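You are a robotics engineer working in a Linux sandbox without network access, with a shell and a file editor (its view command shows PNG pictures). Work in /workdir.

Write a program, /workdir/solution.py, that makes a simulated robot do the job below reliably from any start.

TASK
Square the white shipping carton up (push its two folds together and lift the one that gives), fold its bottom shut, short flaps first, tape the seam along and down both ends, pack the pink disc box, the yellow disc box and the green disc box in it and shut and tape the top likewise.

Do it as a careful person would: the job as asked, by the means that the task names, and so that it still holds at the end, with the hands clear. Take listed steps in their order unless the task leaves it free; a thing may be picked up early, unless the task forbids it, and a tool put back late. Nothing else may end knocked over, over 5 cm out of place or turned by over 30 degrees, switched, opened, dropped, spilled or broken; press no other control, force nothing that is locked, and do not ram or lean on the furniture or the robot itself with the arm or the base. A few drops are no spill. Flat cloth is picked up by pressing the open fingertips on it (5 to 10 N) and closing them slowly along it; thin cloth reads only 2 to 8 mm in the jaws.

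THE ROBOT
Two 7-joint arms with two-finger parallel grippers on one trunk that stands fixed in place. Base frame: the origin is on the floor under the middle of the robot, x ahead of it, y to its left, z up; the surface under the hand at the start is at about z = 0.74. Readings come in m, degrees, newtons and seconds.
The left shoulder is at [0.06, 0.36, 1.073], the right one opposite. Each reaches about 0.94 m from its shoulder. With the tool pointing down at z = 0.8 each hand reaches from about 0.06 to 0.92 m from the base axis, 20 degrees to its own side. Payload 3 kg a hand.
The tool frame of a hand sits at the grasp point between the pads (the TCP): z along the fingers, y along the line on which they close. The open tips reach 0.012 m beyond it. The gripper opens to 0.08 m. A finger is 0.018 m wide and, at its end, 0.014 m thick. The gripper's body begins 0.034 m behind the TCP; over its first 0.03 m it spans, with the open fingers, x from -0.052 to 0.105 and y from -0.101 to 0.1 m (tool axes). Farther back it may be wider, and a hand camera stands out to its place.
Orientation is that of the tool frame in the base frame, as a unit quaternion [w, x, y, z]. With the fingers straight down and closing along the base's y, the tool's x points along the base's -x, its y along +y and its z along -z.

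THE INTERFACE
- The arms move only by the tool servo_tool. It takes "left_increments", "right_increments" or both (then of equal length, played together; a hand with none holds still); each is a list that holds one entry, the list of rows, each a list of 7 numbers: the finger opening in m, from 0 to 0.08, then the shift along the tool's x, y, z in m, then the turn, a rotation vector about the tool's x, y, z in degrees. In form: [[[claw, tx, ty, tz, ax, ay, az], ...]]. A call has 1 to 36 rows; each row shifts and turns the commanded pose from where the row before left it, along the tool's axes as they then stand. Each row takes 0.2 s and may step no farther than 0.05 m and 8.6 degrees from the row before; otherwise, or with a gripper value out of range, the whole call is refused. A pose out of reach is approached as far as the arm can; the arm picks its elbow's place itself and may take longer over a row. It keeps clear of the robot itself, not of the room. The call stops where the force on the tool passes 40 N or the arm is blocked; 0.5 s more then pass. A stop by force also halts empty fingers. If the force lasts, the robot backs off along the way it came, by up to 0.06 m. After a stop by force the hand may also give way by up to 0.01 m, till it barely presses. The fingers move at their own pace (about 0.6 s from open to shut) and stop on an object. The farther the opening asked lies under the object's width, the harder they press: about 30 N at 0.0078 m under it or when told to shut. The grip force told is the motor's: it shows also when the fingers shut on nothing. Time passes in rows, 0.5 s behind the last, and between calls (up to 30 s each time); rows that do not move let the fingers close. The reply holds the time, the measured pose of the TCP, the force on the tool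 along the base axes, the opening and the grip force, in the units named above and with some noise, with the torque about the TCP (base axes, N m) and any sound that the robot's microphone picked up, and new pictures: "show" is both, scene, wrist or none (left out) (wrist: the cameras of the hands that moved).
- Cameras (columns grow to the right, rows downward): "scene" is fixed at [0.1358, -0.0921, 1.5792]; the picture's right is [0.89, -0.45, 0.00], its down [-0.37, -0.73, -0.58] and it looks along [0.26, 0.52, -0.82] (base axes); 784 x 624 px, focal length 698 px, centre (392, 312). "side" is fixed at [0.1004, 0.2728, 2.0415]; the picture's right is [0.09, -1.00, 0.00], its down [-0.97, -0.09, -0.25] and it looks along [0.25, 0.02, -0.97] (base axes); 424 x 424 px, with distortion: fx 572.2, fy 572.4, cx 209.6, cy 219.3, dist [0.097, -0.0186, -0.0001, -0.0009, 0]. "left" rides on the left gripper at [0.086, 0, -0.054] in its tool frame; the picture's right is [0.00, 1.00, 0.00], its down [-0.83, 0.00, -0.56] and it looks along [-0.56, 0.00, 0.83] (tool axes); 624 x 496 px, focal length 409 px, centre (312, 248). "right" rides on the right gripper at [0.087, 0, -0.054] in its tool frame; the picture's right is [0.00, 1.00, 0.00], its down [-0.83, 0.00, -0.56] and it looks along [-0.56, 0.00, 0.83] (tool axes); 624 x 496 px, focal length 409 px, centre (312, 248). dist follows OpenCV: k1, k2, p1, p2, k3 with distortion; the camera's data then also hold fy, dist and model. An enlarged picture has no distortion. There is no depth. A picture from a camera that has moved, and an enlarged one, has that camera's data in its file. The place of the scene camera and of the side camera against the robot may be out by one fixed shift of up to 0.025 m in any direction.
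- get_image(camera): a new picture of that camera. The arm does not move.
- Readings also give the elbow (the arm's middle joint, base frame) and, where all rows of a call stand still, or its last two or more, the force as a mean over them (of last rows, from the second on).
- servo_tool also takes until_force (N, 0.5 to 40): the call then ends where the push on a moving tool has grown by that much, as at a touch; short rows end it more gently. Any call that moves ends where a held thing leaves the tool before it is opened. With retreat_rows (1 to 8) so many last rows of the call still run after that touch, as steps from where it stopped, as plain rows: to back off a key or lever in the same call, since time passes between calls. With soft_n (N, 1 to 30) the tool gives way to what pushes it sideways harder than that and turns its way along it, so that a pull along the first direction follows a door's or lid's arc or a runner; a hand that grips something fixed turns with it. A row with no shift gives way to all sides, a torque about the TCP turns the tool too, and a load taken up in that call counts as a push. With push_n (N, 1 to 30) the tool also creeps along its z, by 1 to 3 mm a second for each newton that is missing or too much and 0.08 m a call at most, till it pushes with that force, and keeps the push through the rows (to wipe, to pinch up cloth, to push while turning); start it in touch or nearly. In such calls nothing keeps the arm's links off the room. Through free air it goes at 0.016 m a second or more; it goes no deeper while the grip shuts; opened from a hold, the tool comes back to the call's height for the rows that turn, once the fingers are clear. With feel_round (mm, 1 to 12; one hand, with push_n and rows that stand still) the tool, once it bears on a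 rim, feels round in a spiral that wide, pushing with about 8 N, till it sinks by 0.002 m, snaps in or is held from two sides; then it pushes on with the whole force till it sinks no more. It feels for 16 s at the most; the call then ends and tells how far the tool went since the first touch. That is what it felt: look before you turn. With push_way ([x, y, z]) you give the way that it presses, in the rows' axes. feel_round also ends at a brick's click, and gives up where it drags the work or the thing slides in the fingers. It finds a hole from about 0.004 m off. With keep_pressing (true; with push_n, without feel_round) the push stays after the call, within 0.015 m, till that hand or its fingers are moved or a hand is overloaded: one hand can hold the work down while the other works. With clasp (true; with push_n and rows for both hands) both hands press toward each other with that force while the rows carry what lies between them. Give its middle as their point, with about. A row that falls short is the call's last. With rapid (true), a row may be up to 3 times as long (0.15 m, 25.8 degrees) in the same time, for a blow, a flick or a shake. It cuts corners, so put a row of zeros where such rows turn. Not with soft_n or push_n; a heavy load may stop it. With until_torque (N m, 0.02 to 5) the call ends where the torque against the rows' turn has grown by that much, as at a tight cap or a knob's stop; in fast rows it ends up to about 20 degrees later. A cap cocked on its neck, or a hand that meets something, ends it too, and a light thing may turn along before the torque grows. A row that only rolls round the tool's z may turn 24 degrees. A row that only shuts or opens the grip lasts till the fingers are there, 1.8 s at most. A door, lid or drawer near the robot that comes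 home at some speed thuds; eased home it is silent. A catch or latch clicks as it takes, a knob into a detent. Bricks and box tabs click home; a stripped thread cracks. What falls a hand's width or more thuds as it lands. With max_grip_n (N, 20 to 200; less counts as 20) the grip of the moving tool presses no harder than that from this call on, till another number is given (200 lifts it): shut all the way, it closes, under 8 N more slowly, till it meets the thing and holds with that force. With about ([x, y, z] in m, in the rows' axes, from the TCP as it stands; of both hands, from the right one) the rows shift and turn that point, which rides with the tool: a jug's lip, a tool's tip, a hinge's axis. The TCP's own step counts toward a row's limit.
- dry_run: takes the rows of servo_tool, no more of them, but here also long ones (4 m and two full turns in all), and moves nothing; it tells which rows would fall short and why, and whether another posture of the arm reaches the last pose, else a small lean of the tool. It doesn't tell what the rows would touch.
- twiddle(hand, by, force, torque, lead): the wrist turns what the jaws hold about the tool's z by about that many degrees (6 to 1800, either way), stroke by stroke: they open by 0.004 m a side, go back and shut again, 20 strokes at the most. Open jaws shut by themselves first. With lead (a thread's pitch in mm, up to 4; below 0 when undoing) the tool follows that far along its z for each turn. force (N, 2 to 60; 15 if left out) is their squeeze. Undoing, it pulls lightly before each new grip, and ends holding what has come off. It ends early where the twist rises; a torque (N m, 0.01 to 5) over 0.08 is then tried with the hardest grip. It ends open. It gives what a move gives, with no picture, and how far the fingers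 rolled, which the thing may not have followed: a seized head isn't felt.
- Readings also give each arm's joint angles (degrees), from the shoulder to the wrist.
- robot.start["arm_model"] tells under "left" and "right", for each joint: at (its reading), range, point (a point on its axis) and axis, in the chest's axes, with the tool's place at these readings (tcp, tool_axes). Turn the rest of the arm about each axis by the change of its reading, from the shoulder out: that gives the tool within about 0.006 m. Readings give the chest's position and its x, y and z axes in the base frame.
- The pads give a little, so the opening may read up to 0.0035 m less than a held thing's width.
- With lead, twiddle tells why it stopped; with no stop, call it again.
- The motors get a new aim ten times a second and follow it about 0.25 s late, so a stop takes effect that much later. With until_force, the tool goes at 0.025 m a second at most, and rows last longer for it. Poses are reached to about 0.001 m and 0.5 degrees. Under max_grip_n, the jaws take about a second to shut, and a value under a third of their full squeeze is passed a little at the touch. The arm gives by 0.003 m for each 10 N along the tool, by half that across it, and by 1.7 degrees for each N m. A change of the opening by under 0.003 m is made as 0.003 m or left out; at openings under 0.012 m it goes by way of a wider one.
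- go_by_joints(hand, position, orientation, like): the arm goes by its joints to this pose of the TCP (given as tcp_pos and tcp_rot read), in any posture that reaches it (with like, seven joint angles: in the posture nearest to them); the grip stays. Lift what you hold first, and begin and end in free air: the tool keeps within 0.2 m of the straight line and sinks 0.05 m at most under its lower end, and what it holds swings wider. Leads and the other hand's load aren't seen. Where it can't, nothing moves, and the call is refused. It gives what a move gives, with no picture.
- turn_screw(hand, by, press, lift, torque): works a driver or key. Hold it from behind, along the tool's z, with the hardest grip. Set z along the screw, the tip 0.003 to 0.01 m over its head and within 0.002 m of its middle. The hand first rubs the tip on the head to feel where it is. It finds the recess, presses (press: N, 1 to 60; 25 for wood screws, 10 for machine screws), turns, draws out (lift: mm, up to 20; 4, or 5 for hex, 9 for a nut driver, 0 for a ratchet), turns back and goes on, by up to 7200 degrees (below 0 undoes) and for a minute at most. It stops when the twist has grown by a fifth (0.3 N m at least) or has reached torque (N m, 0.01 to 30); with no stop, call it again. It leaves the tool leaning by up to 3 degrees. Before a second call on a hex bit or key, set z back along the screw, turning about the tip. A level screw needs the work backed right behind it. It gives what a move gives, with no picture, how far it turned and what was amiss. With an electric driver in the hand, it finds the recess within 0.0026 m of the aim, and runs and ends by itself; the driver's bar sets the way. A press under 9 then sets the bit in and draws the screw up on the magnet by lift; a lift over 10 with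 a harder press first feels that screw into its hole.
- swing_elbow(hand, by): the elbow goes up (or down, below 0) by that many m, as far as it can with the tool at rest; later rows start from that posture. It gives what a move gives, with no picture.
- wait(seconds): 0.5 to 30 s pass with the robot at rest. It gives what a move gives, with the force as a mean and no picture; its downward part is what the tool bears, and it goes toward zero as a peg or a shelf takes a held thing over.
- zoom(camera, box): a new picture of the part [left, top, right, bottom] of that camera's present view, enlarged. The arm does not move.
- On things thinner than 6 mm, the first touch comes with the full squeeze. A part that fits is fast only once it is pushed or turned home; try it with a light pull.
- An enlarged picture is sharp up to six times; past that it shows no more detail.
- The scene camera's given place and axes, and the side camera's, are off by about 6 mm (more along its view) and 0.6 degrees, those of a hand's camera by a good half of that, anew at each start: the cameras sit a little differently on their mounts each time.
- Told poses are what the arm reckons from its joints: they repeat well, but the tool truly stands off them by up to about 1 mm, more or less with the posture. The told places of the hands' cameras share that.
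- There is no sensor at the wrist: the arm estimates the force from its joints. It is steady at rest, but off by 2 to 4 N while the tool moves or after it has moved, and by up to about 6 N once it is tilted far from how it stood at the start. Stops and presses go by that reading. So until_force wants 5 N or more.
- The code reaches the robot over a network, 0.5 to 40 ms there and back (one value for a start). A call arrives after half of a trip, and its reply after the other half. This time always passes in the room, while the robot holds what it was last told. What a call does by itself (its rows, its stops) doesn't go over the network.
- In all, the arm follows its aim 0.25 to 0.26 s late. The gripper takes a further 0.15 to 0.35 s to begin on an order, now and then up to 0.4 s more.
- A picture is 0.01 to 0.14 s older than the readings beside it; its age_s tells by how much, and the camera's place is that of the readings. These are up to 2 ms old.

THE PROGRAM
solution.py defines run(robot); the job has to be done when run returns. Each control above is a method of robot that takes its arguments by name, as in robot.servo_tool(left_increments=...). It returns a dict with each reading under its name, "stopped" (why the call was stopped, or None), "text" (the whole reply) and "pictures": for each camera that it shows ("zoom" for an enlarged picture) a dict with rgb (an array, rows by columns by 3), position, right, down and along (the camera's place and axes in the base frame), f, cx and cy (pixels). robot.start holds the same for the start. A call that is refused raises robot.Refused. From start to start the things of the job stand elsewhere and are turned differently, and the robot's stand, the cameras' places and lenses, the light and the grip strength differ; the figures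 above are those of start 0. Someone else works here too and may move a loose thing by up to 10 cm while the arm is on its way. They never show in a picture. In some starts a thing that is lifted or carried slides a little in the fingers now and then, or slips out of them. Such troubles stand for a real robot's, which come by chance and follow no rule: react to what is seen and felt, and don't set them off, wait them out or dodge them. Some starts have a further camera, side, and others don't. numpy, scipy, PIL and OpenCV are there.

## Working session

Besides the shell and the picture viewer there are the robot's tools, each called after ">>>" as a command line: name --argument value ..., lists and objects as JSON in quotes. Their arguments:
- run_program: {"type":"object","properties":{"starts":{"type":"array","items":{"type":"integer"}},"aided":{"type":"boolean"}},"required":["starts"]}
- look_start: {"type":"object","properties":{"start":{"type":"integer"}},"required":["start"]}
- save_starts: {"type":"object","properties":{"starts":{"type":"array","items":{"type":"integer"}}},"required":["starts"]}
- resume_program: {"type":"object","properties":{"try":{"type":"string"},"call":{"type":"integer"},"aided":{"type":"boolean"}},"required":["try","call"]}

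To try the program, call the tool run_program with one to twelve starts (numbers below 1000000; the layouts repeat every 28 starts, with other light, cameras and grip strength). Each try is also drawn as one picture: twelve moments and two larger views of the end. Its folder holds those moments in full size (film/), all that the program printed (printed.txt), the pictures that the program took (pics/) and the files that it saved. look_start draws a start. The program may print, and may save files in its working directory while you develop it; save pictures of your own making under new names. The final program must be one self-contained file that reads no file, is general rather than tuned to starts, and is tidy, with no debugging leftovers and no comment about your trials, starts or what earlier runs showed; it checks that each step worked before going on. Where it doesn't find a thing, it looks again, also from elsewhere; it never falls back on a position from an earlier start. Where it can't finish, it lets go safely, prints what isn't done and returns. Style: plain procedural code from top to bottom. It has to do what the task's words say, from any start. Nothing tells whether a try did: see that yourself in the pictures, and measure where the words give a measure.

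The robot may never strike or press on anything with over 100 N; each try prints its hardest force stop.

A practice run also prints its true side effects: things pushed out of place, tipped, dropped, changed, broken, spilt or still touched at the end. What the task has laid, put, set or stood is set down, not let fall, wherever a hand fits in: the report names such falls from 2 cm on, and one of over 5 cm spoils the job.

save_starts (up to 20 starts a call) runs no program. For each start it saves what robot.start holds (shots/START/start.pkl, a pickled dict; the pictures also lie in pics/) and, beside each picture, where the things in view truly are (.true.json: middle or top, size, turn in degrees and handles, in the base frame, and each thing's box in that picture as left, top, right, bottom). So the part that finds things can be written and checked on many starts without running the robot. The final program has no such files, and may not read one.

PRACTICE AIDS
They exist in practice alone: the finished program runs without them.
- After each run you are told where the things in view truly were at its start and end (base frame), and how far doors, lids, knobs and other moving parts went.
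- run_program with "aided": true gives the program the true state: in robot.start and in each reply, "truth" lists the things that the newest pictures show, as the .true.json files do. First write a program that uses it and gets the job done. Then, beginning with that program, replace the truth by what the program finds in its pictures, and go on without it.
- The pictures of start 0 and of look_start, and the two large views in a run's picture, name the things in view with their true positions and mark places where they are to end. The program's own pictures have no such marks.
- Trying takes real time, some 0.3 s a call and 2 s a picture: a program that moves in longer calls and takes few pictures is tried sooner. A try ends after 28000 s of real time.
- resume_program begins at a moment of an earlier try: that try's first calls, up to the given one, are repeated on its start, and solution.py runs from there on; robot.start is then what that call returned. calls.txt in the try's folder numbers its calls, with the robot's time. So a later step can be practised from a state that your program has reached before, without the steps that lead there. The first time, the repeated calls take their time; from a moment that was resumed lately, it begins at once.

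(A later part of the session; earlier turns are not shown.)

```bash
cd /workdir && cat src/job.py
```

```text
# ---------------------------------------------------------------- taking hold and letting go

def grip(hand, least, most, what):
    if not least < set_jaws(hand, 0.0) < most:
        raise Snag('the %s does not sit in the hand' % what)


def withdraw(hand, opening, by=0.05):
    set_jaws(hand, opening)
    S['held'].pop(hand, None)
    work(**{hand: shifted(hand, -by * S[hand][1][:, 2])}, step=0.01)


def put_back(hand):
    """Sets what the hand holds down where it was taken."""
    home = S['held'][hand]
    if np.linalg.norm((S[hand][0] - home[0])[:2]) > 0.01:
        reach(hand, [home])
    servo(**{hand: raised(home, 0.03)}, step=0.012)
    servo(**{hand: raised(home, -0.004)}, step=0.003, until_force=6)
    note('down', hand)
    withdraw(hand, 0.05)


def let_go():
    """Sets down what the hands hold, and takes them up. A hand that holds the carton down is the last to leave."""
    for hand in HANDS:
        sync(hand)
        if jaws(hand) < 0.015:
            S['held'].pop(hand, None)
    for hand in list(S['held']):
        servo(**{hand: above(S[hand])}, step=0.01)
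    for hand in HANDS:
        if hand not in S['held'] and S[hand][2] == 0:
            if jaws(hand) > 0.0012:
                servo(**{hand: shifted(hand, -0.04 * Z)}, step=0.004, until_force=6)
            servo(**{hand: S[hand][:2] + (min(jaws(hand) + 0.015, 0.08),)}, hold=3)
        servo(**{hand: shifted(hand, 0.015 * (Z - S[hand][1][:, 2]))}, step=0.005)
    for hand in HANDS:
        servo(**{hand: above(S[hand])}, step=0.015)
    for hand in list(S['held']):
        put_back(hand)


# ---------------------------------------------------------------- making room

def carried_along(pose, start, end):
    """Where a hand's pose goes if it rides on a thing that goes from start to end."""
    turn = rot(Z, end[2] - start[2])
    return placed(0 * Z, end) + turn @ (pose[0] - placed(0 * Z, start)), turn @ pose[1], pose[2]


def lower_onto(name, hand, grasp, peek):
    """Takes the open hand down round a thing, by where it sees the thing from so far off the grasp."""
    move(**{hand: moved(grasp, peek)}, step=0.025)
    seen = seen_again(name, hand)
    if seen is None:
        raise Snag('the %s is not where it was' % name)
    grasp, S['at'][name] = carried_along(grasp, S['at'][name], seen), seen
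    move(**{hand: raised(grasp, min(peek[2] - 0.025, 0.045))}, step=0.015)
    work(**{hand: grasp}, step=0.006, until_force=8)


def shift_box(colour, kept_clear):
    """Slides a box to a place where it is in nobody's way and can be taken squarely."""
    def go(_):
        options = [(box, grasp, goal) for box, grasp in box_grasps(colour)[:6]
                   for goal in itertools.islice(free_places(colour, box, grasp, kept_clear), 0, 12, 6)]
        return options[reach('left', *([grasp, carried_along(grasp, box, goal)] for box, grasp, goal in options))]

    box, grasp, goal = approach(colour, go, 'left')
    print('   shift', colour, I(box * (1e3, 1e3, 1)), I(goal * (1e3, 1e3, 1)), 'askew %d' % wrap(azimuth(grasp[1][:, 0]) - box[2]))
    lower_onto(colour, 'left', grasp, 0.05 * Z)
    grip('left', 0.027, 0.07, colour + ' box')
    note('grip', 'left')
    there = carried_along(grasp, box, goal)[:2] + (0.0,)
    work(left=[raised(S['left'], 0.003), raised(there, 0.003), there], step=0.006, turn=4)
    withdraw('left', grasp[2])
    S['at'][colour] = goal
    find_again(colour, True)


def drag_flat_carton(goal, gain):
    """Open fingertips press on the carton's middle and take it along. They turn farther than it is to turn, as it lags."""
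    def go(flat):
        route = drag_route(flat, goal)
        print('   route', *[I(at * (1e3, 1e3, 1)) for at in route])
        return reach_either([(hand, [tip_at(placed(0.012 * Z, at), frame(-Z, heading(flat[2] + turn + gain * (at[2] - flat[2]))), 0.08)
                                     for at in route]) for hand in HANDS[::-1] for turn in (90, 270)])

    hand, path = approach('flat carton', go, *HANDS)
    move(**{hand: raised(path[0], 0.012)}, step=0.02)
    free = force(hand)[2]
    for depth in np.arange(0.003, 0.014, 0.002):
        work(**{hand: raised(path[0], -depth)}, step=0.005, hold=2)
        if force(hand)[2] - free > 8:
            break
    work(**{hand: [raised(pose, -depth) for pose in path]}, step=0.007, turn=3, hold=2)
    work(**{hand: shifted(hand, 0.03 * Z)}, step=0.01)
    see_carton('flat carton', goal)


def lay_out():
    """Chooses where to work, clears that place of boxes and brings the flat carton there."""
    S['work'] = choose_work_place()
    print('   work', I(S['work'] * (1e3, 1e3, 1)), S['dbg'])
    goal = choose_flat_place(carton(), S['work'])
    print('   flat', I(goal * (1e3, 1e3, 1)), S['dbg'])
    needed = np.vstack([work_sweep(S['work']), flat_sweep(goal)])
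    for colour in COLOURS:
        if room(needed, [colour]) < 0.014:
            find_again(colour, True)
            shift_box(colour, needed)
    gain = 1.1
    for _ in range(6):
        if same_place(carton(), goal, 0.012, 5):
            return
        asked = wrap(goal[2] - carton()[2])
        drag_flat_carton(goal, gain)
        if abs(asked) > 8:
            gain = np.clip(gain / max(1 - wrap(goal[2] - carton()[2]) / asked, 0.1), 1, 2)
    raise Snag('the flat carton does not come to its place')


# ---------------------------------------------------------------- squaring the carton up and turning it over

def square_up():
    """Pushes the folds together and lifts them, well past square, as the card springs back. Leaves it on a short wall."""
    def go(flat):
        wide = [raised(pose, 0.012) for pose in fold_poses(flat, 2, 0, -0.024, 0)]
        reach_both([[first] + path[::5] for first, path in zip(wide, fold_paths(flat, OPENING))])
        return flat, wide

    flat, wide = approach('flat carton', go, *HANDS)
    opening, aside = fold_paths(flat, OPENING), heading(flat[2] + 90)
    move(*wide, step=0.02)
    work(*(raised(path[0], 0.004) for path in opening), step=0.004)
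    work(opening[0][0], opening[1][0], step=0.001)
    work(*opening, hold=2)
    pause(30)
    pause(15)
    work(*fold_paths(flat, EASING))
    work(shifted('left', 0.03 * (Z + aside)), shifted('right', 0.03 * Z - 0.02 * aside), step=0.006)


def is_squared():
    return see_carton('lying sleeve', lying_pose(carton()))


def stand_up(shut):
    """Pinches a long flap of the lying carton, and stands the carton at the work place with that end on top."""
    hand, (before, pinch, *swing, off) = approach(S['form'], lambda lying: reach_either(standing_paths(lying, S['work'], shut)), *HANDS)
    print('   stand', hand, round(90 - np.degrees(np.arccos(-pinch[1][2, 2]))))
    move(**{hand: before})
    work(**{hand: pinch}, step=0.01)
    grip(hand, 0.0012, 0.006, 'flap')
    work(**{hand: swing}, step=0.008, turn=4, hold=2)
    set_jaws(hand, 0.04)
    work(**{hand: off}, step=0.01)


def stands(shut):
    return see_carton(standing_form(shut), opened(S['work'], 0 if shut else 5))


def standing_form(shut):
    return 'standing carton' if shut else 'standing sleeve'


def tip_over():
    """Takes the carton between both hands and lays it on its far end, with its mouth toward the robot."""
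    pose = carton()
    coming = [[moved(beside, 0.1 * Z + 0.05 * heading(pose[2])), beside] for beside in clasp_poses(pose, pose, 0, 0, -0.025)]
    reach_both([first + path[::3] for first, path in zip(coming, tipping_paths(pose, S['work'], 0))])
    work(*coming, step=0.01, until_force=10)
    work(*clasp_poses(pose, pose, 0, 0, -0.008), step=0.008, hold=3)
    free = force('left') - force('right')
    for press in np.arange(0.002, 0.013, 0.0015):
        work(*clasp_poses(pose, pose, 0, 0, press), step=0.004, hold=3)
        if (force('left') - force('right') - free) @ heading(pose[2] + 90) > 22:
            break
    else:
        raise Snag('the carton is not between the hands')
    work(*tipping_paths(pose, S['work'], press), step=0.006, turn=3, hold=2)
    work(*clasp_poses(pose, S['work'], 90, 0, -0.025), step=0.006)


def lies():
    return see_carton('lying carton', opened(S['work']))


# ---------------------------------------------------------------- folding the flaps

SHORT_FLAPS, LONG_FLAPS = [4, 5], [6, 7]


def fold_short_flaps(packed):
    """Folds both at once, so that the carton stays where it is, and holds them past level till the creases have set."""
    def go(pose):
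        far, near = (short_flap_path(pose, packed, end, 100 if packed else 105) for end in (1, -1))
        return (near, far) if reach_both((far[::5], near[::5]), (near[::5], far[::5])) else (far, near)

    left, right = approach(S['form'], go, *HANDS)
    move(left[0], right[0], step=0.02)
    work(left, right)
    note('shorts', 'left', 'right')
    pause(20)
    work(left[:8:-1], right[:8:-1])


def short_flaps_folded(packed):
    see_carton(S['form'], np.r_[carton()[:4], 62, 62, carton()[LONG_FLAPS]], *SHORT_FLAPS)
    return carton()[SHORT_FLAPS].min() > 35


def fold_long_flaps(packed):
    """The left hand keeps the short flaps down till the right long flap lies on them, and then folds the left one."""
    def go(pose):
        keeping, lefts, rights = long_flap_paths(pose, packed, packed)
        reach_both((keeping[:1] + keeping + [lefts[0], lefts[-1]], rights[:1] + rights[-1:] * 5))
        return keeping, lefts, rights, heading(pose[2] + 90)

    keeping, lefts, rights, aside = approach(S['form'], go, *HANDS)
    move(raised(keeping[0], 0.056), rights[0], step=0.02)
    work(left=keeping[0], step=0.006, hold=2)
    work(right=rights, step=0.004)
    note('A', 'left', 'right')
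    work(left=keeping[1:] + lefts[:1], step=0.02)
    work(left=lefts, step=0.004)
    work(raised(lefts[-1], -0.0035), raised(rights[-1], -0.0035), hold=2)
    note('longs', 'left', 'right')
    pause(20)
    work(lefts[:-7:-1], rights[:-7:-1], step=0.01)
    work(shifted('left', 0.02 * (Z + aside)), shifted('right', 0.02 * (Z - aside)), step=0.01)


def long_flaps_folded(packed):
    see_carton(S['form'], opened(carton(), 0, 80, 50), *LONG_FLAPS)
    return carton()[LONG_FLAPS].min() > 30


def spread_long_flaps():
    """Bends both long flaps outward, so that the hand can go down to the rim between them."""
    def go(pose):
        paths = spreading_paths(pose)
        reach_both([path[::5] for path in paths])
        return paths

    paths = approach(S['form'], go, *HANDS)
    move(*(raised(path[0], 0.03) for path in paths), step=0.02)
    work(*paths, step=0.006, hold=10)
    work(*([path[4], path[3], raised(path[3], 0.06)] for path in paths), step=0.01)


def long_flaps_spread():
    see_carton(S['form'], opened(carton(), 0, 0, -58), *LONG_FLAPS)
    return carton()[LONG_FLAPS].max() < -40


# ---------------------------------------------------------------- taping

def roll(top, ahead, *keys):
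    """Takes the roller through these places (way, height, lean). Gives what was heard."""
    S['heard'] = []
    work(right=[rolling(top, ahead, *key) for key in keys], step=0.004, turn=3, hold=3)
    S['log'] += ' %s:%s%s' % (I(np.array(keys[-1][:2]) * 1e3).replace('-', ''), I([force('right') @ ahead] if abs(keys[-1][0]) > 0.1 else [force('right')[2]]), ('g%d' % (jaws('right') * 1e4 % 100) if jaws('right') > 0.022 else '') + ''.join(w[0].upper() for w in S['heard']))
    if not 0.018 < jaws('right') < 0.03:
        raise Snag('the tape gun does not sit in the hand')
    return S['heard']


def press_on(top, ahead, key, inward, free):
    """Takes the roller to a place, and inward from there till tape is heard to come off or it presses hard. Gives that place."""
    key, inward = np.array(key), np.array(inward)
    for _ in range(16):
        if 'rip' in roll(top, ahead, key) or (force('right') - free[0]) @ (inward[0] * ahead - inward[1] * Z) > 8 \
                or jaws('right') > free[1] + 0.001:
            return key
        key[:2] += 0.0015 * inward
    raise Snag('the roller does not meet the carton')


def tape_wall(top, ahead, way, heights, lean):
    roll(top, ahead, (way, heights[0], lean))
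    free, inward = (force('right'), jaws('right')), -np.sign(way)
    for height in heights:
        way = press_on(top, ahead, (way, height, lean), (inward, 0), free)[0]
    return way


def run_tape(top, ahead, holding):
    """Up the far end, along the seam and down the near end, where tipping the gun back cuts the tape."""
    S['log'] = '   '
    move(right=[rolling(top, ahead, -0.13, 0.03, 5), rolling(top, ahead, -0.126, DOWN, 5)], step=0.01)
    way = tape_wall(top, ahead, -0.119, WALL_HEIGHTS[::-1], 5)
    roll(top, ahead, (way - 0.004, 0.005, 5), (way, 0.016, 5), (-0.094, 0.016, 3))
    free = force('right'), jaws('right')
    height = press_on(top, ahead, (-0.094, 0.0135, 3), (0, -1), free)[1] - 0.001
    for way in (-0.078, -0.055, -0.03, 0, 0.03, 0.06, 0.094):
        roll(top, ahead, (way, height, np.interp(way, (-0.094, 0, 0.094), (3, -18, 34))))
        height += np.clip(0.0002 * (force('right')[2] - free[0][2] - 8), -0.001, 0.002)
        if way == 0:
            work(left=holding[1:5], step=0.02)
            work(left=holding[5], step=0.004, hold=2)
    roll(top, ahead, (0.103, height + 0.002, 42), (0.114, 0.01, 56), (0.121, 0.002, 70))
    way = tape_wall(top, ahead, 0.119, WALL_HEIGHTS, 76)
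    for lean in range(44, 11, -4):
        if 'snap' in roll(top, ahead, (way + 0.001, DOWN, lean)):
            break
    else:
        raise Snag('the tape is not cut')
    print(S.pop('log'))
    work(right=[rolling(top, ahead, 0.135, DOWN + 0.008, lean), rolling(top, ahead, 0.145, 0.06, lean)], step=0.012)


def take_gun(grasp):
    """Takes the gun by the handle with a finger against the roll, which keeps it from turning in the hand."""
    lower_onto('tape gun', 'right', grasp, 0.11 * Z + 0.05 * heading(S['at']['tape gun'][2]))
    work(right=shifted('right', 0.011 * heading(S['at']['tape gun'][2])), step=0.002, hold=1)
    grip('right', 0.019, 0.025, 'tape gun')
    S['held']['right'] = S['right']
    work(right=raised(S['right'], 0.02), step=0.005)
    gun_check()
    work(right=raised(S['right'], 0.25), step=0.012)


def tape_seam(packed):
    def go(pose):
        top, ahead, left = site(pose, rim_height(packed) + 0.0015)
        grasp, holding = gun_grasp(S['at']['tape gun']), holding_path(pose, packed)
        beside = [rolling(top - 0.03 * left, ahead, 0, 0.07, -5), rolling(top - 0.17 * left, ahead, -0.11, 0.06, 5)]
        reach_both((holding[:1] * 5 + holding + holding[-1:] * 7,
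                    [grasp, raised(grasp, 0.27), beside[1]] + taping_path(pose, packed) + beside + [raised(grasp, 0.27)]))
        return top, ahead, grasp, holding, beside

    find_again('tape gun')
    top, ahead, grasp, holding, beside = approach(S['form'], go, 'left')
    move(left=raised(holding[0], 0.06))
    work(left=holding[0], step=0.005, hold=2)
    take_gun(grasp)
    move(right=beside[1], step=0.02, turn=4)
    run_tape(top, ahead, holding)
    work(left=raised(holding[-1], 0.06), step=0.01)
    work(right=beside + [raised(S['held']['right'], 0.27)], step=0.02, turn=4)
    put_back('right')


def shows_tape(views, points):
    tones = [lookup(view['tone'], project(view, points)) for view in views]
    print('     tape', [round(float(np.mean(tone[:, :2].sum(1) > 0.5)), 2) for tone in tones])
    return any(np.mean(tone[:, :2].sum(1) > 0.5) > 0.85 for tone in tones)


def is_taped(packed):
    """There is tape along the seam, as low as the flaps lie when they are flat, and down each end that a hand can look at."""
    see_carton(S['form'], opened(carton(), 0, 90, 90))
    views, top = S['views'], rim_height(packed) + 0.001
    pose = refine(views, SHAPES[S['form']], opened(carton(), 0, 90, 90), (6, 4, 3))
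    if not shows_tape(views, placed(lattice(np.linspace(-0.095, 0.095, 20), (-0.008, 0.008), [top]), pose)):
        return False
    S['at'][S['form']] = pose
    for end in (-1, 1):
        points = placed(lattice([end * (LENGTH + 0.001)], (-0.008, 0, 0.008), top - np.linspace(0.008, 0.028, 5)), pose)
        if end > 0 or not shows_tape(views, points):
            closer = look_at(points.mean(0), -end * heading(pose[2]), 62, 0.36)
            if closer and not shows_tape(closer, points):
                return False
    return True


# ---------------------------------------------------------------- packing

def square_grasps(colour):
    return [grasp for way in (0, 180) for grasp in [box_grasp(S['at'][colour] + (0, 0, way))]
            if room(hand_points(grasp, raised(grasp, 0.025), raised(grasp, 0.05)), other_things(colour)) > 0.012]


def pack(colour):
    """Takes a box by its faces, a little off its middle, and stands it in the carton."""
    def go(_):
        grasps = square_grasps(colour)
        return grasps[reach('left', *([grasp, above(grasp), above(put), put] for grasp in grasps), *([grasp] for grasp in grasps)) % len(grasps)]

    find_again(colour, True)
    for _ in range(3):
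        if not square_grasps(colour):
            shift_box(colour, placed(slab(0.15, 0.15, 0.04), carton()))
    put = slot_pose(carton(), SLOTS[colour])
    grasp = approach(colour, go, 'left')
    lower_onto(colour, 'left', grasp, 0.05 * Z)
    grip('left', 0.028, 0.035, colour + ' box')
    S['held']['left'] = S['left']
    work(left=above(S['left']), step=0.015)
    reach('left', [put])
    move(left=raised(put, 0.17), step=0.02)
    if seen_again(S['form'], 'right') is None:
        put = slot_pose(find_again(S['form']), SLOTS[colour])
        move(left=raised(put, 0.17), step=0.02, turn=6)
    servo(left=put, step=0.006, until_force=8)
    note('in', 'left')
    if S['left'][0][2] > put[0][2] + 0.025:
        raise Snag('the %s box does not go in' % colour)
    withdraw('left', 0.037, 0.11)


def is_packed(colour):
    see_carton(S['form'], carton())
    points = placed(slab(LENGTH - 0.02, WIDTH - 0.015, 0.08), carton())
    tones = [lookup(view['tone'], project(view, points)) for view in S['views']]
    print('     inside', [round(float(np.mean(likeness(tone, colour) > 0.4)), 2) for tone in tones])
    if any(np.mean(likeness(tone, colour) > 0.4) > 0.03 for tone in tones):
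        del S['at'][colour]
    return colour not in S['at']


# ---------------------------------------------------------------- the job

STEPS = [('look the table over', survey, None), ('bring the flat carton within reach', lay_out, None),
         ('square the carton up', square_up, is_squared), ('stand it bottom up', stand_up, stands, False),
         ('fold the short bottom flaps', fold_short_flaps, short_flaps_folded, False),
         ('fold the long bottom flaps', fold_long_flaps, long_flaps_folded, False),
         ('tape the bottom', tape_seam, is_taped, False),
         ('lay the carton down', tip_over, lies), ('stand it upright', stand_up, stands, True),
         ('spread the long top flaps', spread_long_flaps, long_flaps_spread),
         *[('pack the %s box' % colour, pack, is_packed, colour) for colour in COLOURS],
         ('fold the short top flaps', fold_short_flaps, short_flaps_folded, True),
         ('fold the long top flaps', fold_long_flaps, long_flaps_folded, True),
         ('tape the top', tape_seam, is_taped, True)]


def carry_out(words, action, check, *arguments):
    """Does a step, and again if it has not worked. Tells whether it is done."""
    for _ in range(3):
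        try:
            try:
                action(*arguments)
            except Snag as snag:
                print('SNAG Trouble while trying to %s: %s.' % (words, snag))
                trouble()
                let_go()
                if check is None:
                    continue
            if check is None or check(*arguments):
                return True
            print('SNAG not done', words)
        except Snag as snag:
            print('SNAG Cannot go on: %s.' % snag)
            return False
    return False
```

```bash
cd /workdir && cat src/paths.py src/find.py
```

```text
# ---------------------------------------------------------------- the hands' paths, for a carton that lies or stands at a pose

def smooth(keys, steps):
    """The rows of keys, with so many put between them that no column changes by more than its step."""
    keys, rows = np.array(keys, float), []
    for a, b in zip(keys, keys[1:]):
        count = max(1, int(np.ceil((np.abs(b - a) / steps).max())))
        rows += [a + (b - a) * (i + 1) / count for i in range(count)]
    return [keys[0]] + rows


def site(pose, height=0.0):
    """The point so high over a pose, and the ways ahead and to the left there."""
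    return placed(height * Z, pose), heading(pose[2]), heading(pose[2] + 90)


def rim_height(packed):
    return DEPTH + (0.001 if packed else FLAP)


def fold_poses(flat, opened, lean, squeeze, shift):
    """Both hands on the folds, the sleeve opened and its lower long wall leaning by so many degrees on the edge that stays down."""
    middle, _, left = site(flat)
    apex = middle + (shift - 0.03) * left
    first = apex + (0.2 * cos(lean) - squeeze / 2) * left + (0.2 * sin(lean) + 0.0047) * Z
    second = apex - (0.14 * cos(opened - lean) - squeeze / 2) * left + (0.14 * sin(opened - lean) + 0.003) * Z
    return (tip_at(first, frame(leaning(-left, max(0, opened - lean - 22)), -left), 0.04, (0.009, 0, 0.0085)),
            tip_at(second, frame(leaning(left, min(0.55 * lean, 30, 20 + (opened - lean) / 2)), -left), 0.04, (-0.009, 0, 0.005)))


def fold_paths(flat, keys, steps=(4, 3, 0.0033, 0.01)):
    return [list(path) for path in zip(*(fold_poses(flat, *key) for key in smooth(keys, steps)))]


OPENING = [(2, 0, -0.02, 0), (2, 0, 0.017, 0), (6, 0, 0.021, 0), (12, 0, 0.019, 0), (20, 0, 0.016, 0), (45, 25, 0.01, 0),
           (90, 53, 0.004, 0.02), (128, 68, 0.003, 0.04)]
EASING = [OPENING[-1], (105, 72, 0.002, 0.1), (85, 72, 0, 0.12), (75, 70, -0.004, 0.12)]


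def standing_path(lying, place, shut, pitch):
    """A hand pinches the lying carton's right long flap, and turns it up about its middle on the way to its place.
    The steeper it points down, the lower it takes the flap, to stay clear of the short flap on top.
    Hanging from that flap, a skewed sleeve sags nearly square."""
    middle, ahead, left = site(lying, LENGTH * cos(lying[3]))
    up = rot(ahead, -lying[3]) @ Z
    pinch = middle - WIDTH * left + np.interp(pitch, (25, 45), (0.062, 0.035)) * up - (DEPTH / 2 + FLAP - 0.018) * ahead
    grip = frame(ahead * cos(pitch) - up * sin(pitch), up)

    def carried(share, height):
        turn = rot(Z, wrap(place[2] - lying[2]) * share) @ rot(left, 90 * share) @ rot(ahead, lying[3] * share)
        centre = middle + (placed(0.75 * WIDTH * sin(lying[3]) * X, place) - middle) * share
        return np.array([*centre[:2], TABLE + height]) + turn @ (pinch - middle), turn @ grip, 0.0

    def lowest(share):
        return LENGTH * cos(90 * share) + (rim_height(shut) - DEPTH / 2) * sin(90 * share)

    swing = [carried(0, lowest(0) + 0.025)] + [carried(s, lowest(s) + 0.025) for s in np.linspace(0.1, 1, 10)]
    return [(pinch - 0.05 * ahead, grip, 0.06), (pinch, grip, 0.06)] + swing + [carried(1, lowest(1)), carried(1, lowest(1) + 0.05)[:2] + (0.04,)]


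def standing_paths(lying, place, shut):
    return [(hand, standing_path(lying, place, shut, pitch)) for hand in HANDS[::-1] for pitch in (25, 35, 45)]


def short_flap_path(pose, packed, end, deepest):
    """Shut fingers behind the short flap at an end. The hand is turned so that its camera misses the long flap."""
    rim, ahead, _ = site(pose, rim_height(packed) - 0.0035)
    inward, path = -end * ahead, []
    aside = np.cross(inward, Z)
    for angle in range(-20, deepest + 1, 5):
        axes = rot(aside, 15 + 15 * np.clip(angle / 90, 0, 1)) @ frame(-Z, aside * cos(24) - inward * sin(24))
        flap, behind = sin(angle) * inward + cos(angle) * Z, sin(angle) * Z - cos(angle) * inward
        path.append(tip_at(rim - LENGTH * inward + 0.05 * flap + 0.016 * behind + 0.01 * aside, axes, 0.0, (0, 0, 0.003)))
    return path


LONG_FLAP_WAY = [(0, 0.0695), (0.0176, 0.0657), (0.0338, 0.0585), (0.0467, 0.0467), (0.051, 0.032), (0.05, 0.018), (0.048, 0.0085)]
SPREAD_FLAP_WAY = [(-0.09, 0.032), (-0.055, 0.032), (-0.035, 0.048), (-0.016, 0.062)]
SPREADING_WAY = [(0.017, 0.052), (0, 0.051), (-0.02, 0.045), (-0.035, 0.031), (-0.045, 0.01), (-0.045, -0.014)]


def long_flap_paths(pose, packed, spread):
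    """The left hand's pose on the short flaps with its way from there, and each hand's way over its long flap."""
    rim, _, left = site(pose, rim_height(packed))
    way = (SPREAD_FLAP_WAY if spread else [(-0.03, 0.069)]) + LONG_FLAP_WAY
    lefts, rights = ([tip_at(rim + (WIDTH - inward) * out + height * Z, frame(leaning(-out, 45), out), 0.08)
                      for inward, height in way] for out in (left, -left))
    keeping = tip_at(rim + 0.038 * left - 0.006 * Z, frame(-Z, left), 0.08)
    return [keeping, raised(keeping, 0.1), raised(lefts[0], 0.11 - way[0][1])], lefts, rights


def spreading_paths(pose):
    rim, _, left = site(pose, rim_height(True))
    return [[tip_at(rim + (WIDTH - inward) * out + height * Z, frame(leaning(-out, 15), out), 0.0)
             for inward, height in SPREADING_WAY] for out in (left, -left)]


ROLLER = np.array([0.141, -0.0505, 0.029])
GRIP = np.array([-0.031, -0.0185, 0.032]), frame(leaning(X, -12), -X)
WALL_HEIGHTS = (-0.008, -0.025, -0.04)
DOWN = WALL_HEIGHTS[-1]


def gun_grasp(gun):
    return placed(GRIP[0] - 0.008 * X, gun), rot(Z, gun[2]) @ GRIP[1], 0.046


def rolling(top, ahead, way, height, lean):
    """The hand pose that puts the roller's axle so far toward the seam's near end and so high over it, the gun leaning that way."""
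    right = np.cross(ahead, Z)
    axes = rot(right, lean) @ np.column_stack([-Z, ahead, right])
    return top - way * ahead + height * Z + axes @ (GRIP[0] - ROLLER), axes @ GRIP[1], 0.0


def taping_path(pose, packed):
    """The right hand's way in outline, in step with holding_path."""
    top, ahead, _ = site(pose, rim_height(packed) + 0.0015)
    keys = [(-0.13, DOWN, 5), (-0.1, 0.01, 5)] + [(0, 0.01, -18)] * 6
    return [rolling(top, ahead, *key) for key in keys + [(0.1, 0.01, 36), (0.12, -0.01, 76), (0.115, DOWN, 76), (0.115, DOWN, 30)]]


def holding_path(pose, packed):
    """The left hand presses astride the seam at its near end, and later, out of the gun's way, beside the tape."""
    top, ahead, left = site(pose, rim_height(packed) - 0.0025)
    near = tip_at(top - 0.075 * ahead, frame(-Z, -ahead), 0.045)
    side = tip_at(top + 0.03 * ahead + 0.052 * left, frame(leaning(-left, 40), left), 0.05, (0.009, 0, 0.012))
    return [near, raised(near, 0.06), (near[0] + 0.08 * Z + 0.17 * left + 0.02 * ahead, near[1], 0.05),
            (side[0] + 0.08 * Z + 0.08 * left,) + side[1:], raised(side, 0.02), side]


def clasp_poses(pose, place, tilt, lift, press):
    """Both hands with the edge of a pad on a long wall, as only the pads grip card; their other fingers are over the shut end.
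    The carton is tilted toward its far end by so many degrees, and as far on its way to the place."""
    at = np.array(pose[:3]) + np.r_[np.subtract(place[:2], pose[:2]), wrap(place[2] - pose[2])] * tilt / 90
    middle, ahead, left = site(at, (DEPTH / 2 + FLAP) * cos(tilt) + (LENGTH + 0.0015) * sin(tilt) + lift)
    point, wrist = (rot(left, tilt) @ v for v in (0.022 * Z - 0.015 * ahead, sin(50) * Z - cos(50) * ahead))
    poses = []
    for inward in (-left, left):
        R = frame(inward * cos(33) - wrist * sin(33), np.cross(wrist, left))
        poses.append(tip_at(middle + point + (press - WIDTH - 0.0015) * inward, R, 0.08, (0, -0.04 * np.sign(R[:, 1] @ wrist), 0.012)))
    return poses


def tipping_paths(pose, place, press):
    keys = [(tilt, 0.006) for tilt in range(0, 91, 10)] + [(90, -0.001)]
    return [list(path) for path in zip(*(clasp_poses(pose, place, *key, press) for key in keys))]


SLOTS = {'pink': (0.036, 0.027), 'yellow': (0.036, -0.027), 'green': (-0.036, 0)}
BOX_GRIP = 2 * BOX[2] - 0.005


def slot_pose(pose, slot):
    """The left hand holds a box, a little off its middle, on the carton's floor, with its camera inside the flaps."""
    return placed(np.array([*slot, 0.0062 + BOX_GRIP]), pose), frame(-Z, -np.sign(slot[0]) * heading(pose[2])), 0.0


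# ---------------------------------------------------------------- finding things

CLEAR = 0.42


def look(*hands):
    return [prepare(hand, S['robot'].get_image(camera=hand)['pictures'][hand]) for hand in hands or HANDS]


def look_at(target, way, slope=62, distance=0.42):
    """The views of a target, about along a way, from the hand on its side: none if that hand cannot get there."""
    hand = HANDS[int((target - placed(0 * Z, S['work'])) @ heading(S['work'][2] + 90) < -0.05)]
    paths = [[looking(target, rot(Z, turn) @ way, slope, distance)] for turn in (0, -25, 25, -50, 50)]
    try:
        make_way(hand, paths[0])
        reach(hand, *paths)
    except Snag:
        return []
    return look(hand)


def lookouts(guess, close=False):
    """Views from where the hands are, then from over the place where a thing should be, and from over each part of the table."""
    if not close:
        yield look()
    targets = [placed(np.array([0.25, -aside, 0]), S['at']['wall']) for aside in (0.45, 0.15, 0.75)]
    for target in targets if guess is None else [placed(0.05 * Z, guess)] + targets:
        views = look_at(target, S['inward'])
        if views:
            yield views


def find(*guesses, sights=None):
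    """Each guess is a name and a pose or None. Notes the pose of the one that is seen best, and gives its name and the views."""
    for views in sights or lookouts(guesses[0][1]):
        name, pose, _, share = max(((name,) + spot(name, guess, views) for name, guess in guesses), key=lambda fit: fit[2])
        judge(name, pose, share)
        if share > CLEAR:
            S['at'][name] = pose
            return name, views
    raise Snag('the %s is not found' % guesses[0][0])


def find_again(name, close=False):
    find((name, S['at'][name]), sights=lookouts(S['at'][name], close))
    return S['at'][name]


def note_table(pose):
    S['at']['wall'] = pose
    S.update(inward=heading(pose[2]), corner=placed(0 * Z, pose))
    S['wall'] = heading(pose[2] + 90), S['corner'] @ heading(pose[2] + 90) + 0.012


def survey():
    """Finds the table and all that stands on it, and how the hands' cameras sit on their mounts."""
    first = [prepare(camera, S['robot'].start['pictures'][camera]) for camera in HANDS + ('scene',)]
    yaw, near, left = find_table(first)
    note_table(np.r_[(near * heading(yaw) + left * heading(yaw + 90))[:2], yaw])
    S['work'] = np.r_[placed(np.array([0.2, -0.43, 0]), S['at']['wall'])[:2], yaw]
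    park(*HANDS)
    views = look()
    seen = [(table_shape, refine(views + first[:2], table_shape, S['at']['wall'], (22, 14, 9, 6)))]
    seen += [(SHAPES[name], pose) for name in THINGS for pose, _, share in [spot(name, None, views)] if share > 0.3]
    note_table(calibrate(views + first[:2], seen)[0])
    print('   table', I(S['at']['wall'] * (1e3, 1e3, 1)))
    for name in THINGS:
        find((name, None), sights=itertools.chain([[mounted(view, S['mounts']) for view in views]], lookouts(None, True)))
    S['form'], S['lane'] = 'flat carton', S['wall'][1] - placed(0 * Z, S['at']['tape gun']) @ S['wall'][0]


def carton():
    return S['at'][S['form']]


def see_carton(form, guess, *flaps):
    """Parks the hands, and tells whether the carton has taken this form, near the guess. Notes it, and the angles of these flaps."""
    park(*HANDS)
    before, (S['form'], views) = S['form'], find((form, guess), (S['form'], carton()))
    if S['form'] != before:
        del S['at'][before]
    if flaps:
        S['at'][S['form']] = fit_flaps(views, SHAPES[S['form']], carton(), flaps)
        print('     flaps', I(carton()[3:]))
    print('     truth', brief(S['T']))
    S['views'] = views
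    return S['form'] == form


def same_place(pose, other, shift=0.008, turn=4):
    return np.linalg.norm(pose[:2] - other[:2]) < shift and abs(wrap(pose[2] - other[2], 180)) < turn


def seen_again(name, *hands):
    """A thing's pose as these hands see it now, if it is near where it was."""
    shape, views = SHAPES[name], look(*hands)
    tries = [refine(views, shape, S['at'][name], (first, 14, 9, 6, 4, 3)) for first in (14, 30)]
    pose = max(tries, key=lambda at: agreement(views, shape, at, 3))
    share = agreement(views, shape, pose, 3)[1]
    judge(name, pose, share, 'again')
    return pose if share > 0.4 and same_place(pose, S['at'][name], 0.012, 12) else None


def approach(name, go, *hands):
    """go(pose) takes the hands over a thing. It is called anew if the thing has been moved meanwhile. Gives what go gives."""
    for _ in range(4):
        planned = S['at'][name]
        outcome, pose = go(planned), seen_again(name, *hands)
        if pose is not None and same_place(pose, planned):
            return outcome
        park(*hands)
        if same_place(find_again(name, name in COLOURS), planned):
            return go(S['at'][name])
    raise Snag('the %s does not stay in its place' % name)
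```

```bash
cd /workdir && cat src/room.py src/dev.py src/x1.py
```

```text
# ---------------------------------------------------------------- room on the table

def lattice(*ranges):
    return np.stack(np.meshgrid(*ranges, indexing='ij'), -1).reshape(-1, len(ranges))


def outline(half_x, half_y, *heights):
    points = lattice(*(np.linspace(-half, half, 2 + int(half / 0.008)) for half in (half_x, half_y)), heights)
    return points[(np.abs(points[:, 0]) == half_x) | (np.abs(points[:, 1]) == half_y)]


def slab(half_x, half_y, height):
    return lattice(*(np.linspace(-half, half, 2 + int(half / 0.012)) for half in (half_x, half_y)), [height])


HAND_BODY = np.vstack([outline(0.021, 0.102, -0.034, -0.09), lattice([-0.052], [-0.022, 0.022], [-0.045, -0.08]),
                       lattice([0.075, 0.111], [-0.019, 0.019], [-0.05, -0.085]),
                       [0.055 * heading(a) - back * Z for a in range(0, 360, 45) for back in (0.15, 0.22, 0.29)]])
GUN_BODY = (np.array([HUB[:2] + 0.0545 * heading(a)[:2] for a in range(0, 360, 20)] + [(0.153, -0.05), (0.14, -0.063), (-0.153, -0.018)]))
GUN_BODY = (np.array([(x, y, z) for x, y in GUN_BODY for z in (0, 0.058)]) - GRIP[0]) @ GRIP[1]
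# Blocks that hold each thing: middle and half sizes in its own axes, and how far it leans back.
BULK = {colour: [(BOX[2] * Z, BOX, 0)] for colour in COLOURS}
BULK['tape gun'] = [((0.0375, 0.0095, 0), (0.051, 0.051, 0.058), 0), ((-0.087, -0.018, 0), (0.067, 0.012, 0.046), 0),
                    ((0.115, -0.035, 0), (0.04, 0.028, 0.058), 0)]
BULK['leaflet'] = [((0.0445, 0, -0.0227), (0.05, 0.21, 0.297), 27)]
BULK['wall'] = [((0, 1.012, 0), (2, 1, 2), 0)]
BULK['flat carton'] = [((0, 0, 0), (0.12, 0.17, 0.012), 0)]
BULK['standing carton'] = [((0, 0, 0), (LENGTH, WIDTH, 0.17), 0), ((0, 0, 0.125), (LENGTH, WIDTH + 0.062, 0.018), 0)]


def hand_points(*poses, holding=np.zeros((0, 3))):
    points = []
    for place, axes, opening in poses:
        fingers = [(x, y * (opening / 2 + thick), z) for x in (-0.009, 0.009) for y in (-1, 1)
                   for thick, z in ((0, 0.012), (0.014, 0.012), (0.02, -0.012), (0.025, -0.034))]
        points.append(place + np.vstack([fingers, HAND_BODY, holding]) @ axes.T)
    return np.vstack(points)


def room(points, names):
    """How near the points (the last axis but one) come to these things; below 0 if they reach into one."""
    least = np.full(points.shape[:-2], 1.0)
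    for name in names:
        pose = S['at'][name]
        for middle, half, lean in BULK[name]:
            beyond = np.abs((points - placed(np.array(middle), pose)) @ (rot(Z, pose[2]) @ rot(Y, lean))) - half
            least = np.minimum(least, (np.linalg.norm(np.maximum(beyond, 0), axis=-1) + np.minimum(beyond.max(-1), 0)).min(-1))
    return least


def spread_over(points, poses):
    """Points that belong to the pose (0, 0, 0), at each of these poses."""
    turns = Rotation.from_rotvec(poses[:, 2:3] * Z, degrees=True).as_matrix()
    return points @ turns.transpose(0, 2, 1) + (poses * (1, 1, 0))[:, None]


def room_at(points, poses, names):
    return np.concatenate([room(spread_over(points, poses[k:k + 100]), names) for k in range(0, len(poses), 100)])


def crowding(points, poses, moving=np.inf):
    """Grows where the points, put at the poses, come near the things on the table. A box costs no more than moving it."""
    points = points[np.unique(np.round(points / 0.008), axis=0, return_index=True)[1]]
    cost, S['gaps'] = 0, []
    for name, height in [(colour, 0.11) for colour in COLOURS] + [('tape gun', 0.11), ('leaflet', 0.3)]:
        gap = room_at(points[points[:, 2] < TABLE + height], poses, [name])
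        S['gaps'].append(gap)
        cost = cost + np.minimum(5 * shortfall(gap, 0.025) + 0.5 * shortfall(gap, 0.06), moving if name in COLOURS else np.inf)
    return cost


def overhang(points, poses):
    return 8 * shortfall(((spread_over(points, poses) - S['corner']) @ S['inward']).min(1), 0.025)


def least_strain(options):
    least = 20
    for option in options:
        least = min(least, strain(*option)) if least > 0.3 else least
    return least


def cheapest(poses, costs, paths):
    """The pose at which its cost and the strain of the moves there add up to the least. Each move is a choice of (hand, path).
    A pose that strains the arms tells against those near it."""
    feared, totals = np.zeros(len(poses)), {}
    while len(totals) < (40 if min(totals.values(), default=20) < 12 else 200):
        k = np.argmin(costs + feared)
        if k in totals:
            break
        load = 0
        for options in paths(poses[k]):
            load += least_strain(options) if load < 20 else 0
        totals[k] = costs[k] + load
        feared = np.maximum(feared, min(load, 4) * (1 - np.linalg.norm((poses - poses[k]) / (0.06, 0.06, 20), axis=1)))
        feared[k] = max(feared[k], load)
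    best = min(totals, key=totals.get)
    S['dbg'] = '%.1f+%.1f n=%d gaps %s' % (costs[best], totals[best] - costs[best], len(totals), I([g[best] * 1e3 for g in S['gaps']]))
    S['dbg'] += ' ' + ','.join('%.1f' % least_strain(p) for p in paths(poses[best]))
    if totals[best] - costs[best] >= 20:
        raise Snag('there is no place on the table where the hands can do this')
    return poses[best]


def table_poses(step, turns):
    ahead, left, turn = lattice(np.arange(0.06, 0.36, step), np.arange(-0.6, -0.28, step), turns).T
    places = S['corner'] + np.outer(ahead, S['inward']) + np.outer(left, np.cross(Z, S['inward']))
    return np.column_stack([places[:, :2], turn + azimuth(S['inward'])])


def work_sweep(pose):
    """Points of all that comes near the table while the carton that stands at a pose is worked on."""
    points = [hand_points(*taping_path(pose, packed), holding=GUN_BODY) for packed in (False, True)]
    return np.vstack(points + [hand_points(*sum(tipping_paths(pose, pose, -0.025), [])), hand_points(*short_flap_path(pose, True, 1, 100)[::4]),
                               hand_points(*sum(long_flap_paths(pose, True, True), [])), placed(slab(0.15, WIDTH + 0.01, 0.04), pose)])


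def flat_sweep(flat):
    return np.vstack([hand_points(*sum(fold_paths(flat, OPENING + EASING, (12, 9, 0.02, 0.03)), [])), placed(slab(0.12, 0.17, 0.01), flat)])


def standing_moves(lying, place, shut):
    """The ways to stand a carton up that lies a little less handily than at this pose."""
    lying = np.r_[lying[:3] + (-0.01, 0.01, -4), lying[3:]]
    return [(hand, [above(path[0])] + path[:-1:3] + path[-1:]) for hand, path in standing_paths(lying, place, shut)]


def choose_work_place():
    """Where the carton is to stand: on the table, with room for the hands and the gun, and within easy reach."""
    poses = table_poses(0.018, np.arange(-30, 31, 6))
    reach = np.hypot(*(poses[:, :2] - 0.52 * heading(13)[:2]).T)
    costs = crowding(work_sweep(np.zeros(3)), poses, 1.5) + overhang(outline(LENGTH, WIDTH, 0), poses)
    costs += 60 * reach ** 2 + ((poses[:, 2] - 2) / 25) ** 2

    def paths(pose):
        near, far = pose + (-0.012, 0, -3), pose + (0.005, 0, 5)
        keeping, lefts, _ = long_flap_paths(near, True, True)
        tipping, folding = tipping_paths(near, pose, 0), short_flap_path(far, False, 1, 105)
        moves = [('right', taping_path(near, True)), ('right', taping_path(far, True)), ('right', tipping[1][::3]), ('left', tipping[0][::3]),
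                 ('left', keeping + lefts[::9]), ('left', holding_path(near, True)), ('left', [above(folding[0])] + folding[::12])]
        return [[option] for option in moves] + [standing_moves(opened(pose), pose, True)]
    return cheapest(poses, costs, paths)


def opened(pose, skew=0, short=0, long=0):
    return np.r_[pose[:3], skew, short, short, long, long]


def lying_pose(flat):
    """Where the carton that is squared up from this flat pose comes to lie."""
    return opened(np.r_[placed(0.048 * Y, flat)[:2], flat[2]], 16)


def choose_flat_place(flat, work):
    """Where the flat carton is to lie, so that the hands get at its folds and can take it on to the work place."""
    poses = np.vstack([flat, table_poses(0.015, np.arange(-35, 26, 5))])
    costs = crowding(flat_sweep(np.zeros(3)), poses, 1.2) + overhang(outline(0.05, 0.15, 0), poses)
    costs += 40 * ((poses[:, :2] - work[:2]) ** 2).sum(1) + (wrap(poses[:, 2] - work[2]) / 28) ** 2 + (wrap(poses[:, 2] - flat[2]) / 90) ** 2
    costs[0] -= 1

    def paths(pose):
        folding = fold_paths(pose + (0.008, 0.008, 0), OPENING + EASING, (30, 30, 1, 1))
        return [standing_moves(lying_pose(pose), work, False)] + [[(hand, [above(path[0])] + path)] for hand, path in zip(HANDS, folding)]
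    return cheapest(poses, costs, paths)


def drag_route(start, goal):
    """The flat carton's poses on its way, by the place where it has the most room to turn."""
    turn, vias = wrap(goal[2] - start[2]), (start[:2] + goal[:2]) / 2 + lattice(*[np.arange(-0.15, 0.16, 0.025)] * 2)
    routes = np.array([[start, (*via, start[2] + first * turn), (*via, start[2] + second * turn), (*goal[:2], start[2] + turn)]
                       for via in vias for first, second in ((0.5, 0.5), (0, 0.5), (0.5, 1), (0, 1))])
    poses = np.concatenate([routes[:, :-1] + share * np.diff(routes, axis=1) for share in (0.25, 0.5, 0.75, 1)], 1)
    costs = crowding(placed(outline(0.12, 0.17, 0.01), np.zeros(3)), poses.reshape(-1, 3)) + overhang(outline(0.04, 0.04, 0), poses.reshape(-1, 3))
    costs = costs.reshape(len(routes), -1)
    lengths = np.linalg.norm(np.diff(routes[..., :2], axis=1), axis=2).sum(1)
    return list(routes[np.argmin(costs.max(1) + costs.mean(1) + 8 * lengths)])


def other_things(colour):
    return [name for name in S['at'] if name in BULK and name != colour]


def box_grasp(box, askew=0, off=0.012, lean=0):
    way = heading(box[2] + askew)
    return placed(np.array([off, 0, BOX_GRIP]), box), frame(leaning(way, lean), way), 0.08 if askew else 0.056


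def box_grasps(colour):
    """The grasps of a box that the hand has room for, the squarest first, each with the box's pose as the hand faces it."""
    found = []
    for way, askew, off, lean in lattice((0, 180), (0, -15, 15, -30, 30, -42, 42, -52, 52), (-0.012, 0, 0.012), (0, -15, 15)):
        box = S['at'][colour] + (0, 0, way)
        grasp = box_grasp(box, askew, off, lean)
        gap = room(hand_points(grasp, raised(grasp, 0.025), raised(grasp, 0.05)), other_things(colour))
        found += [(abs(askew) / 15 + abs(lean) / 15 + (off != 0.012) / 2 + 3 * shortfall(gap, 0.02), box, grasp)] * int(gap > 0.008)
    return [entry[1:] for entry in sorted(found, key=lambda entry: entry[0])]


def free_places(colour, box, grasp, kept_clear):
    """Where a box that is held by this grasp can be slid to: out of the way of the points, and with room for a square grasp."""
    here, others = np.zeros(3), other_things(colour)
    poses = box + lattice(*[np.arange(-0.16, 0.17, 0.02)] * 2, np.arange(-75, 76, 15))
    body = placed(outline(BOX[0], BOX[1] + 0.005, 0.01, 2 * BOX[2]), here)
    hand = (hand_points(grasp) - placed(0 * Z, box)) @ rot(Z, box[2]) + TABLE * Z
    askew = wrap(azimuth(grasp[1][:, 0]) - box[2])
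    costs = 6 * np.linalg.norm(poses[:, :2] - box[:2], axis=1) + np.abs(poses[:, 2] - box[2]) / 90 + overhang(body, poses)
    costs += 4 * shortfall(cKDTree(kept_clear).query(spread_over(body, poses))[0].min(1), 0.04)
    costs += 2 * shortfall(room_at(body, poses, others), 0.035)
    for turn in (0, askew):
        costs += 2 * shortfall(np.max([room_at(hand_points(box_grasp(here + (0, 0, turn + way))), poses, others)
                                       for way in (0, 180)], 0), 0.03)
    for k in np.argsort(costs)[:300]:
        way = box + np.linspace(0, 1, 8)[:, None] * (poses[k] - box)
        gaps = room_at(np.vstack([body, hand]), way, others)
        if gaps.min() > min(gaps[0], 0.008) - 0.003:
            yield poses[k]


import pickle, time, builtins
_LOG = open('log.txt', 'w')
def print(*a):
    _LOG.write(' '.join(str(x) for x in a) + '\n'); _LOG.flush()
def I(v): return ','.join('%d' % round(x) for x in v)
KNOWN = ('time_s', 'left_', 'right_', 'chest', 'left joints allow', 'right joints allow', 'stops so far', 'hardest press', 'force stops')
def trace(hands):
    r = S['reply']; S['calls'] = S.get('calls', 0) + 1
    for l in r['text'].split('\n'):
        if l and not l.startswith(KNOWN) and not (l.startswith('heard') and 'rip' in l) and 'as much as was asked' not in l: print('     !! t=%.1f' % r['time_s'], l[:130])
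def trace_plan(hand, rank, byj, track):
    off = np.abs(track[0] - joints(hand)).max()
    if S.get('plans', 1) and (rank > 1.5 or off > 10 or S.get('plans') == 2 and rank > 0.6): print('   reach', hand, 'rank %.1f' % rank, 'J' if byj else 's', I(track[0]), '->', I(track[-1]), '| now ' + I(joints(hand)) if off > 10 else '')
def note(tag, *hands, q=False):
    r = S['reply']; s = '[%s] t=%.1f' % (tag, r['time_s'])
    for h in hands:
        s += ' | %s p=%s e=%s F=%s' % (h[0].upper(), I(measured(h)[0] * 1000), I((measured(h)[0] - S[h][0]) * 1000), I(force(h)))
        if S[h][2] < 0.005: s += ' g=%.1f' % (jaws(h) * 1000)
        if q: s += ' q=%s' % I(joints(h))
    print(s)
def save(name, pic):
    cv2.imwrite(name + '.png', pic['rgb'][:, :, ::-1]); pickle.dump(pic, open(name + '.pkl', 'wb'))
def truth(r):
    T = {}
    for t in r.get('truth') or []:
        n = t['name'].replace('white shipping carton', 'C').strip()
        if n == 'disc box': T.setdefault('boxes', []).append(t)
        else: T[n] = t
    return T
def brief(T):
    s = ''
    for k, t in T.items():
        if k != 'boxes' and 'now' in t and abs(t['now']) > 1.5 and k not in ('C back wall',) and not (k == 'C left wall' and 'C right wall' in T): s += ' %s=%.0f' % (''.join(w[0] for w in k.split()[1:]), t['now'])
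    for k in S.get('watch', ('C',)):
        for t in (T.get(k, []) if k == 'boxes' else [T[k]] if k in T else []):
            s += ' | %s %s yaw %d tilt %s' % (k[:3], I(np.array(t.get('centre', t.get('top'))) * 1000), t.get('yaw'), t.get('tilt'))
    return s
def snap(tag='', cam='side', keep=True):
    r = S['robot'].get_image(camera=cam); T = truth(r); S['n'] = S.get('n', 0) + 1
    if keep: save('s%02d_%s' % (S['n'], tag), r['pictures'][cam])
    print('   <%s>' % tag + brief(T))
    return T
def zoomP(cam, P, half, tag):
    c = S.setdefault('cams', {}).get(cam) or S['robot'].get_image(camera=cam)['pictures'][cam]; S['cams'][cam] = c
    d = np.array(P) - c['position']; u = c['cx'] + c['f'] * (d @ c['right']) / (d @ c['along']); v = c['cy'] + c['f'] * (d @ c['down']) / (d @ c['along'])
    r = S['robot'].zoom(camera=cam, box=[max(0, int(u - half)), max(0, int(v - half)), int(u + half), int(v + half)]); S['n'] = S.get('n', 0) + 1
    save('s%02d_%s' % (S['n'], tag), r['pictures']['zoom'])
def resume(robot, start=22):
    s0 = pickle.load(open('/workdir/shots/%d/start.pkl' % start, 'rb'))
    for k in ('arm_model', 'chest position'): robot.start.setdefault(k, s0[k])
    begin(robot)
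    for h in HANDS:
        if robot.start[h + '_finger_force'] > 10: S[h] = S[h][:2] + (0.0,)
def true_pose(name, T, guess):
    if name in COLOURS and T.get('boxes'):
        b = min(T['boxes'], key=lambda b: np.linalg.norm(np.array(b['centre'][:2]) - guess[:2])); return np.r_[b['centre'][:2], b['yaw']]
    if name == 'tape gun' and 'red tape gun' in T: return np.r_[T['red tape gun']['centre'][:2], T['red tape gun']['yaw']]
    if name == 'flat carton' and 'C' in T: c = T['C']; return np.r_[(np.array(c['centre']) + 0.07 * heading(c['yaw']))[:2], c['yaw'] + 90]
    if name.split()[-1] in ('carton', 'sleeve') and 'C' in T and 'C back wall' in T:
        a, b = np.array(T['C']['centre']), np.array(T['C back wall']['centre']); return np.r_[(a + b)[:2] / 2, T['C']['yaw'] if abs(a[2] - b[2]) < .01 and T['C'].get('tilt', 0) % 180 < 45 or 1 else 0]
def judge(name, pose, share, tag='see'):
    T = S.get('T', {}); t = true_pose(name, T, pose); K = np.r_[1e3, 1e3, np.ones(len(pose) - 2)]
    if not S.get('mute'): print('  %s %s %s q%.2f' % (tag, ''.join(w[:4] for w in name.split()), I(pose * K), share), '' if t is None else 'err ' + I(np.r_[(pose[:2] - t[:2]) * 1e3, wrap(pose[2] - t[2], 90)]))
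class Spy:
    """keeps the truth and pictures of the newest looks"""
    def __init__(s, robot): s.r = robot; s.last = None
    def __getattr__(s, k):
        f = getattr(s.r, k)
        if k in ('start', 'Refused'): return f
        def g(**a):
            r = f(**a); S['ncalls'] = S.get('ncalls', 0) + 1
            if k == 'get_image':
                if s.last != k: S['T'] = {}; S['g'] = S.get('g', 0) + 1; S['pics'] = {}
                t = truth(r); t['boxes'] = S['T'].get('boxes', []) + t.get('boxes', []); S['T'].update(t); S['pics'].update(r['pictures'])
                if not S.get('offline'): pickle.dump((S['pics'], S['T'], {k: S.get(k) for k in KEEP}), open('g%02d.pkl' % S['g'], 'wb'))
            s.last = k
            return r
        return g
KEEP = ('at', 'mounts', 'casts', 'inward', 'corner', 'wall', 'work', 'form', 'held')
def mark(k, words):
    print('== %d %s t=%.0f call=%d g=%d cpu=%.0f' % (k, words, S['reply']['time_s'], S.get('ncalls', 0), S.get('g', 0), time.process_time()))
    if not S.get('offline'): pickle.dump({n: v for n, v in S.items() if n not in ('robot', 'reply', 'pics', 'gaps', 'cams', 'views')}, open('state%02d.pkl' % k, 'wb'))
def trouble():
    if 'log' in S: print(S.pop('log'))
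    snap('snag', 'scene'); note('snag', 'left', 'right', q=True)
def gun_check():
    if not S.get('guncheck'): return
    t = truth(S['robot'].get_image(camera='right')).get('red tape gun')
    if t: print('   gun: tcp in gun axes', np.round((measured('right')[0] - t['centre']) @ rot(Z, t['yaw']) * 1e3 + (0, 0, 29), 1), 'tilt', t['tilt'], 'yaw off', round(wrap(azimuth(-S['right'][1][:, 0]) - t['yaw']), 1), 'grip', S['reply']['right_finger_force'], 'told', np.round((S['right'][0] - placed(0 * Z, S['at']['tape gun'])) @ rot(Z, S['at']['tape gun'][2]) * 1e3, 1))
S['guncheck'] = 1


def run(robot):
    first = 0
    if RESUME:
        folder, first = RESUME
        S.update(pickle.load(open('/workdir/runs/%s/state%02d.pkl' % (folder, first), 'rb'))); S['robot'] = Spy(robot); take_reply(robot.start)
        if 'lane' not in S: S['lane'] = S['wall'][1] - placed(0 * Z, S['at']['tape gun']) @ S['wall'][0]
    else: begin(Spy(robot))
    for k, step in enumerate(STEPS):
        if k < first: continue
        if k > LAST: return
        mark(k, step[0])
        if not carry_out(*step):
            print('FAILED', step[0]); return
    park(*HANDS); print('DONE t=%.0f' % S['reply']['time_s'])
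```

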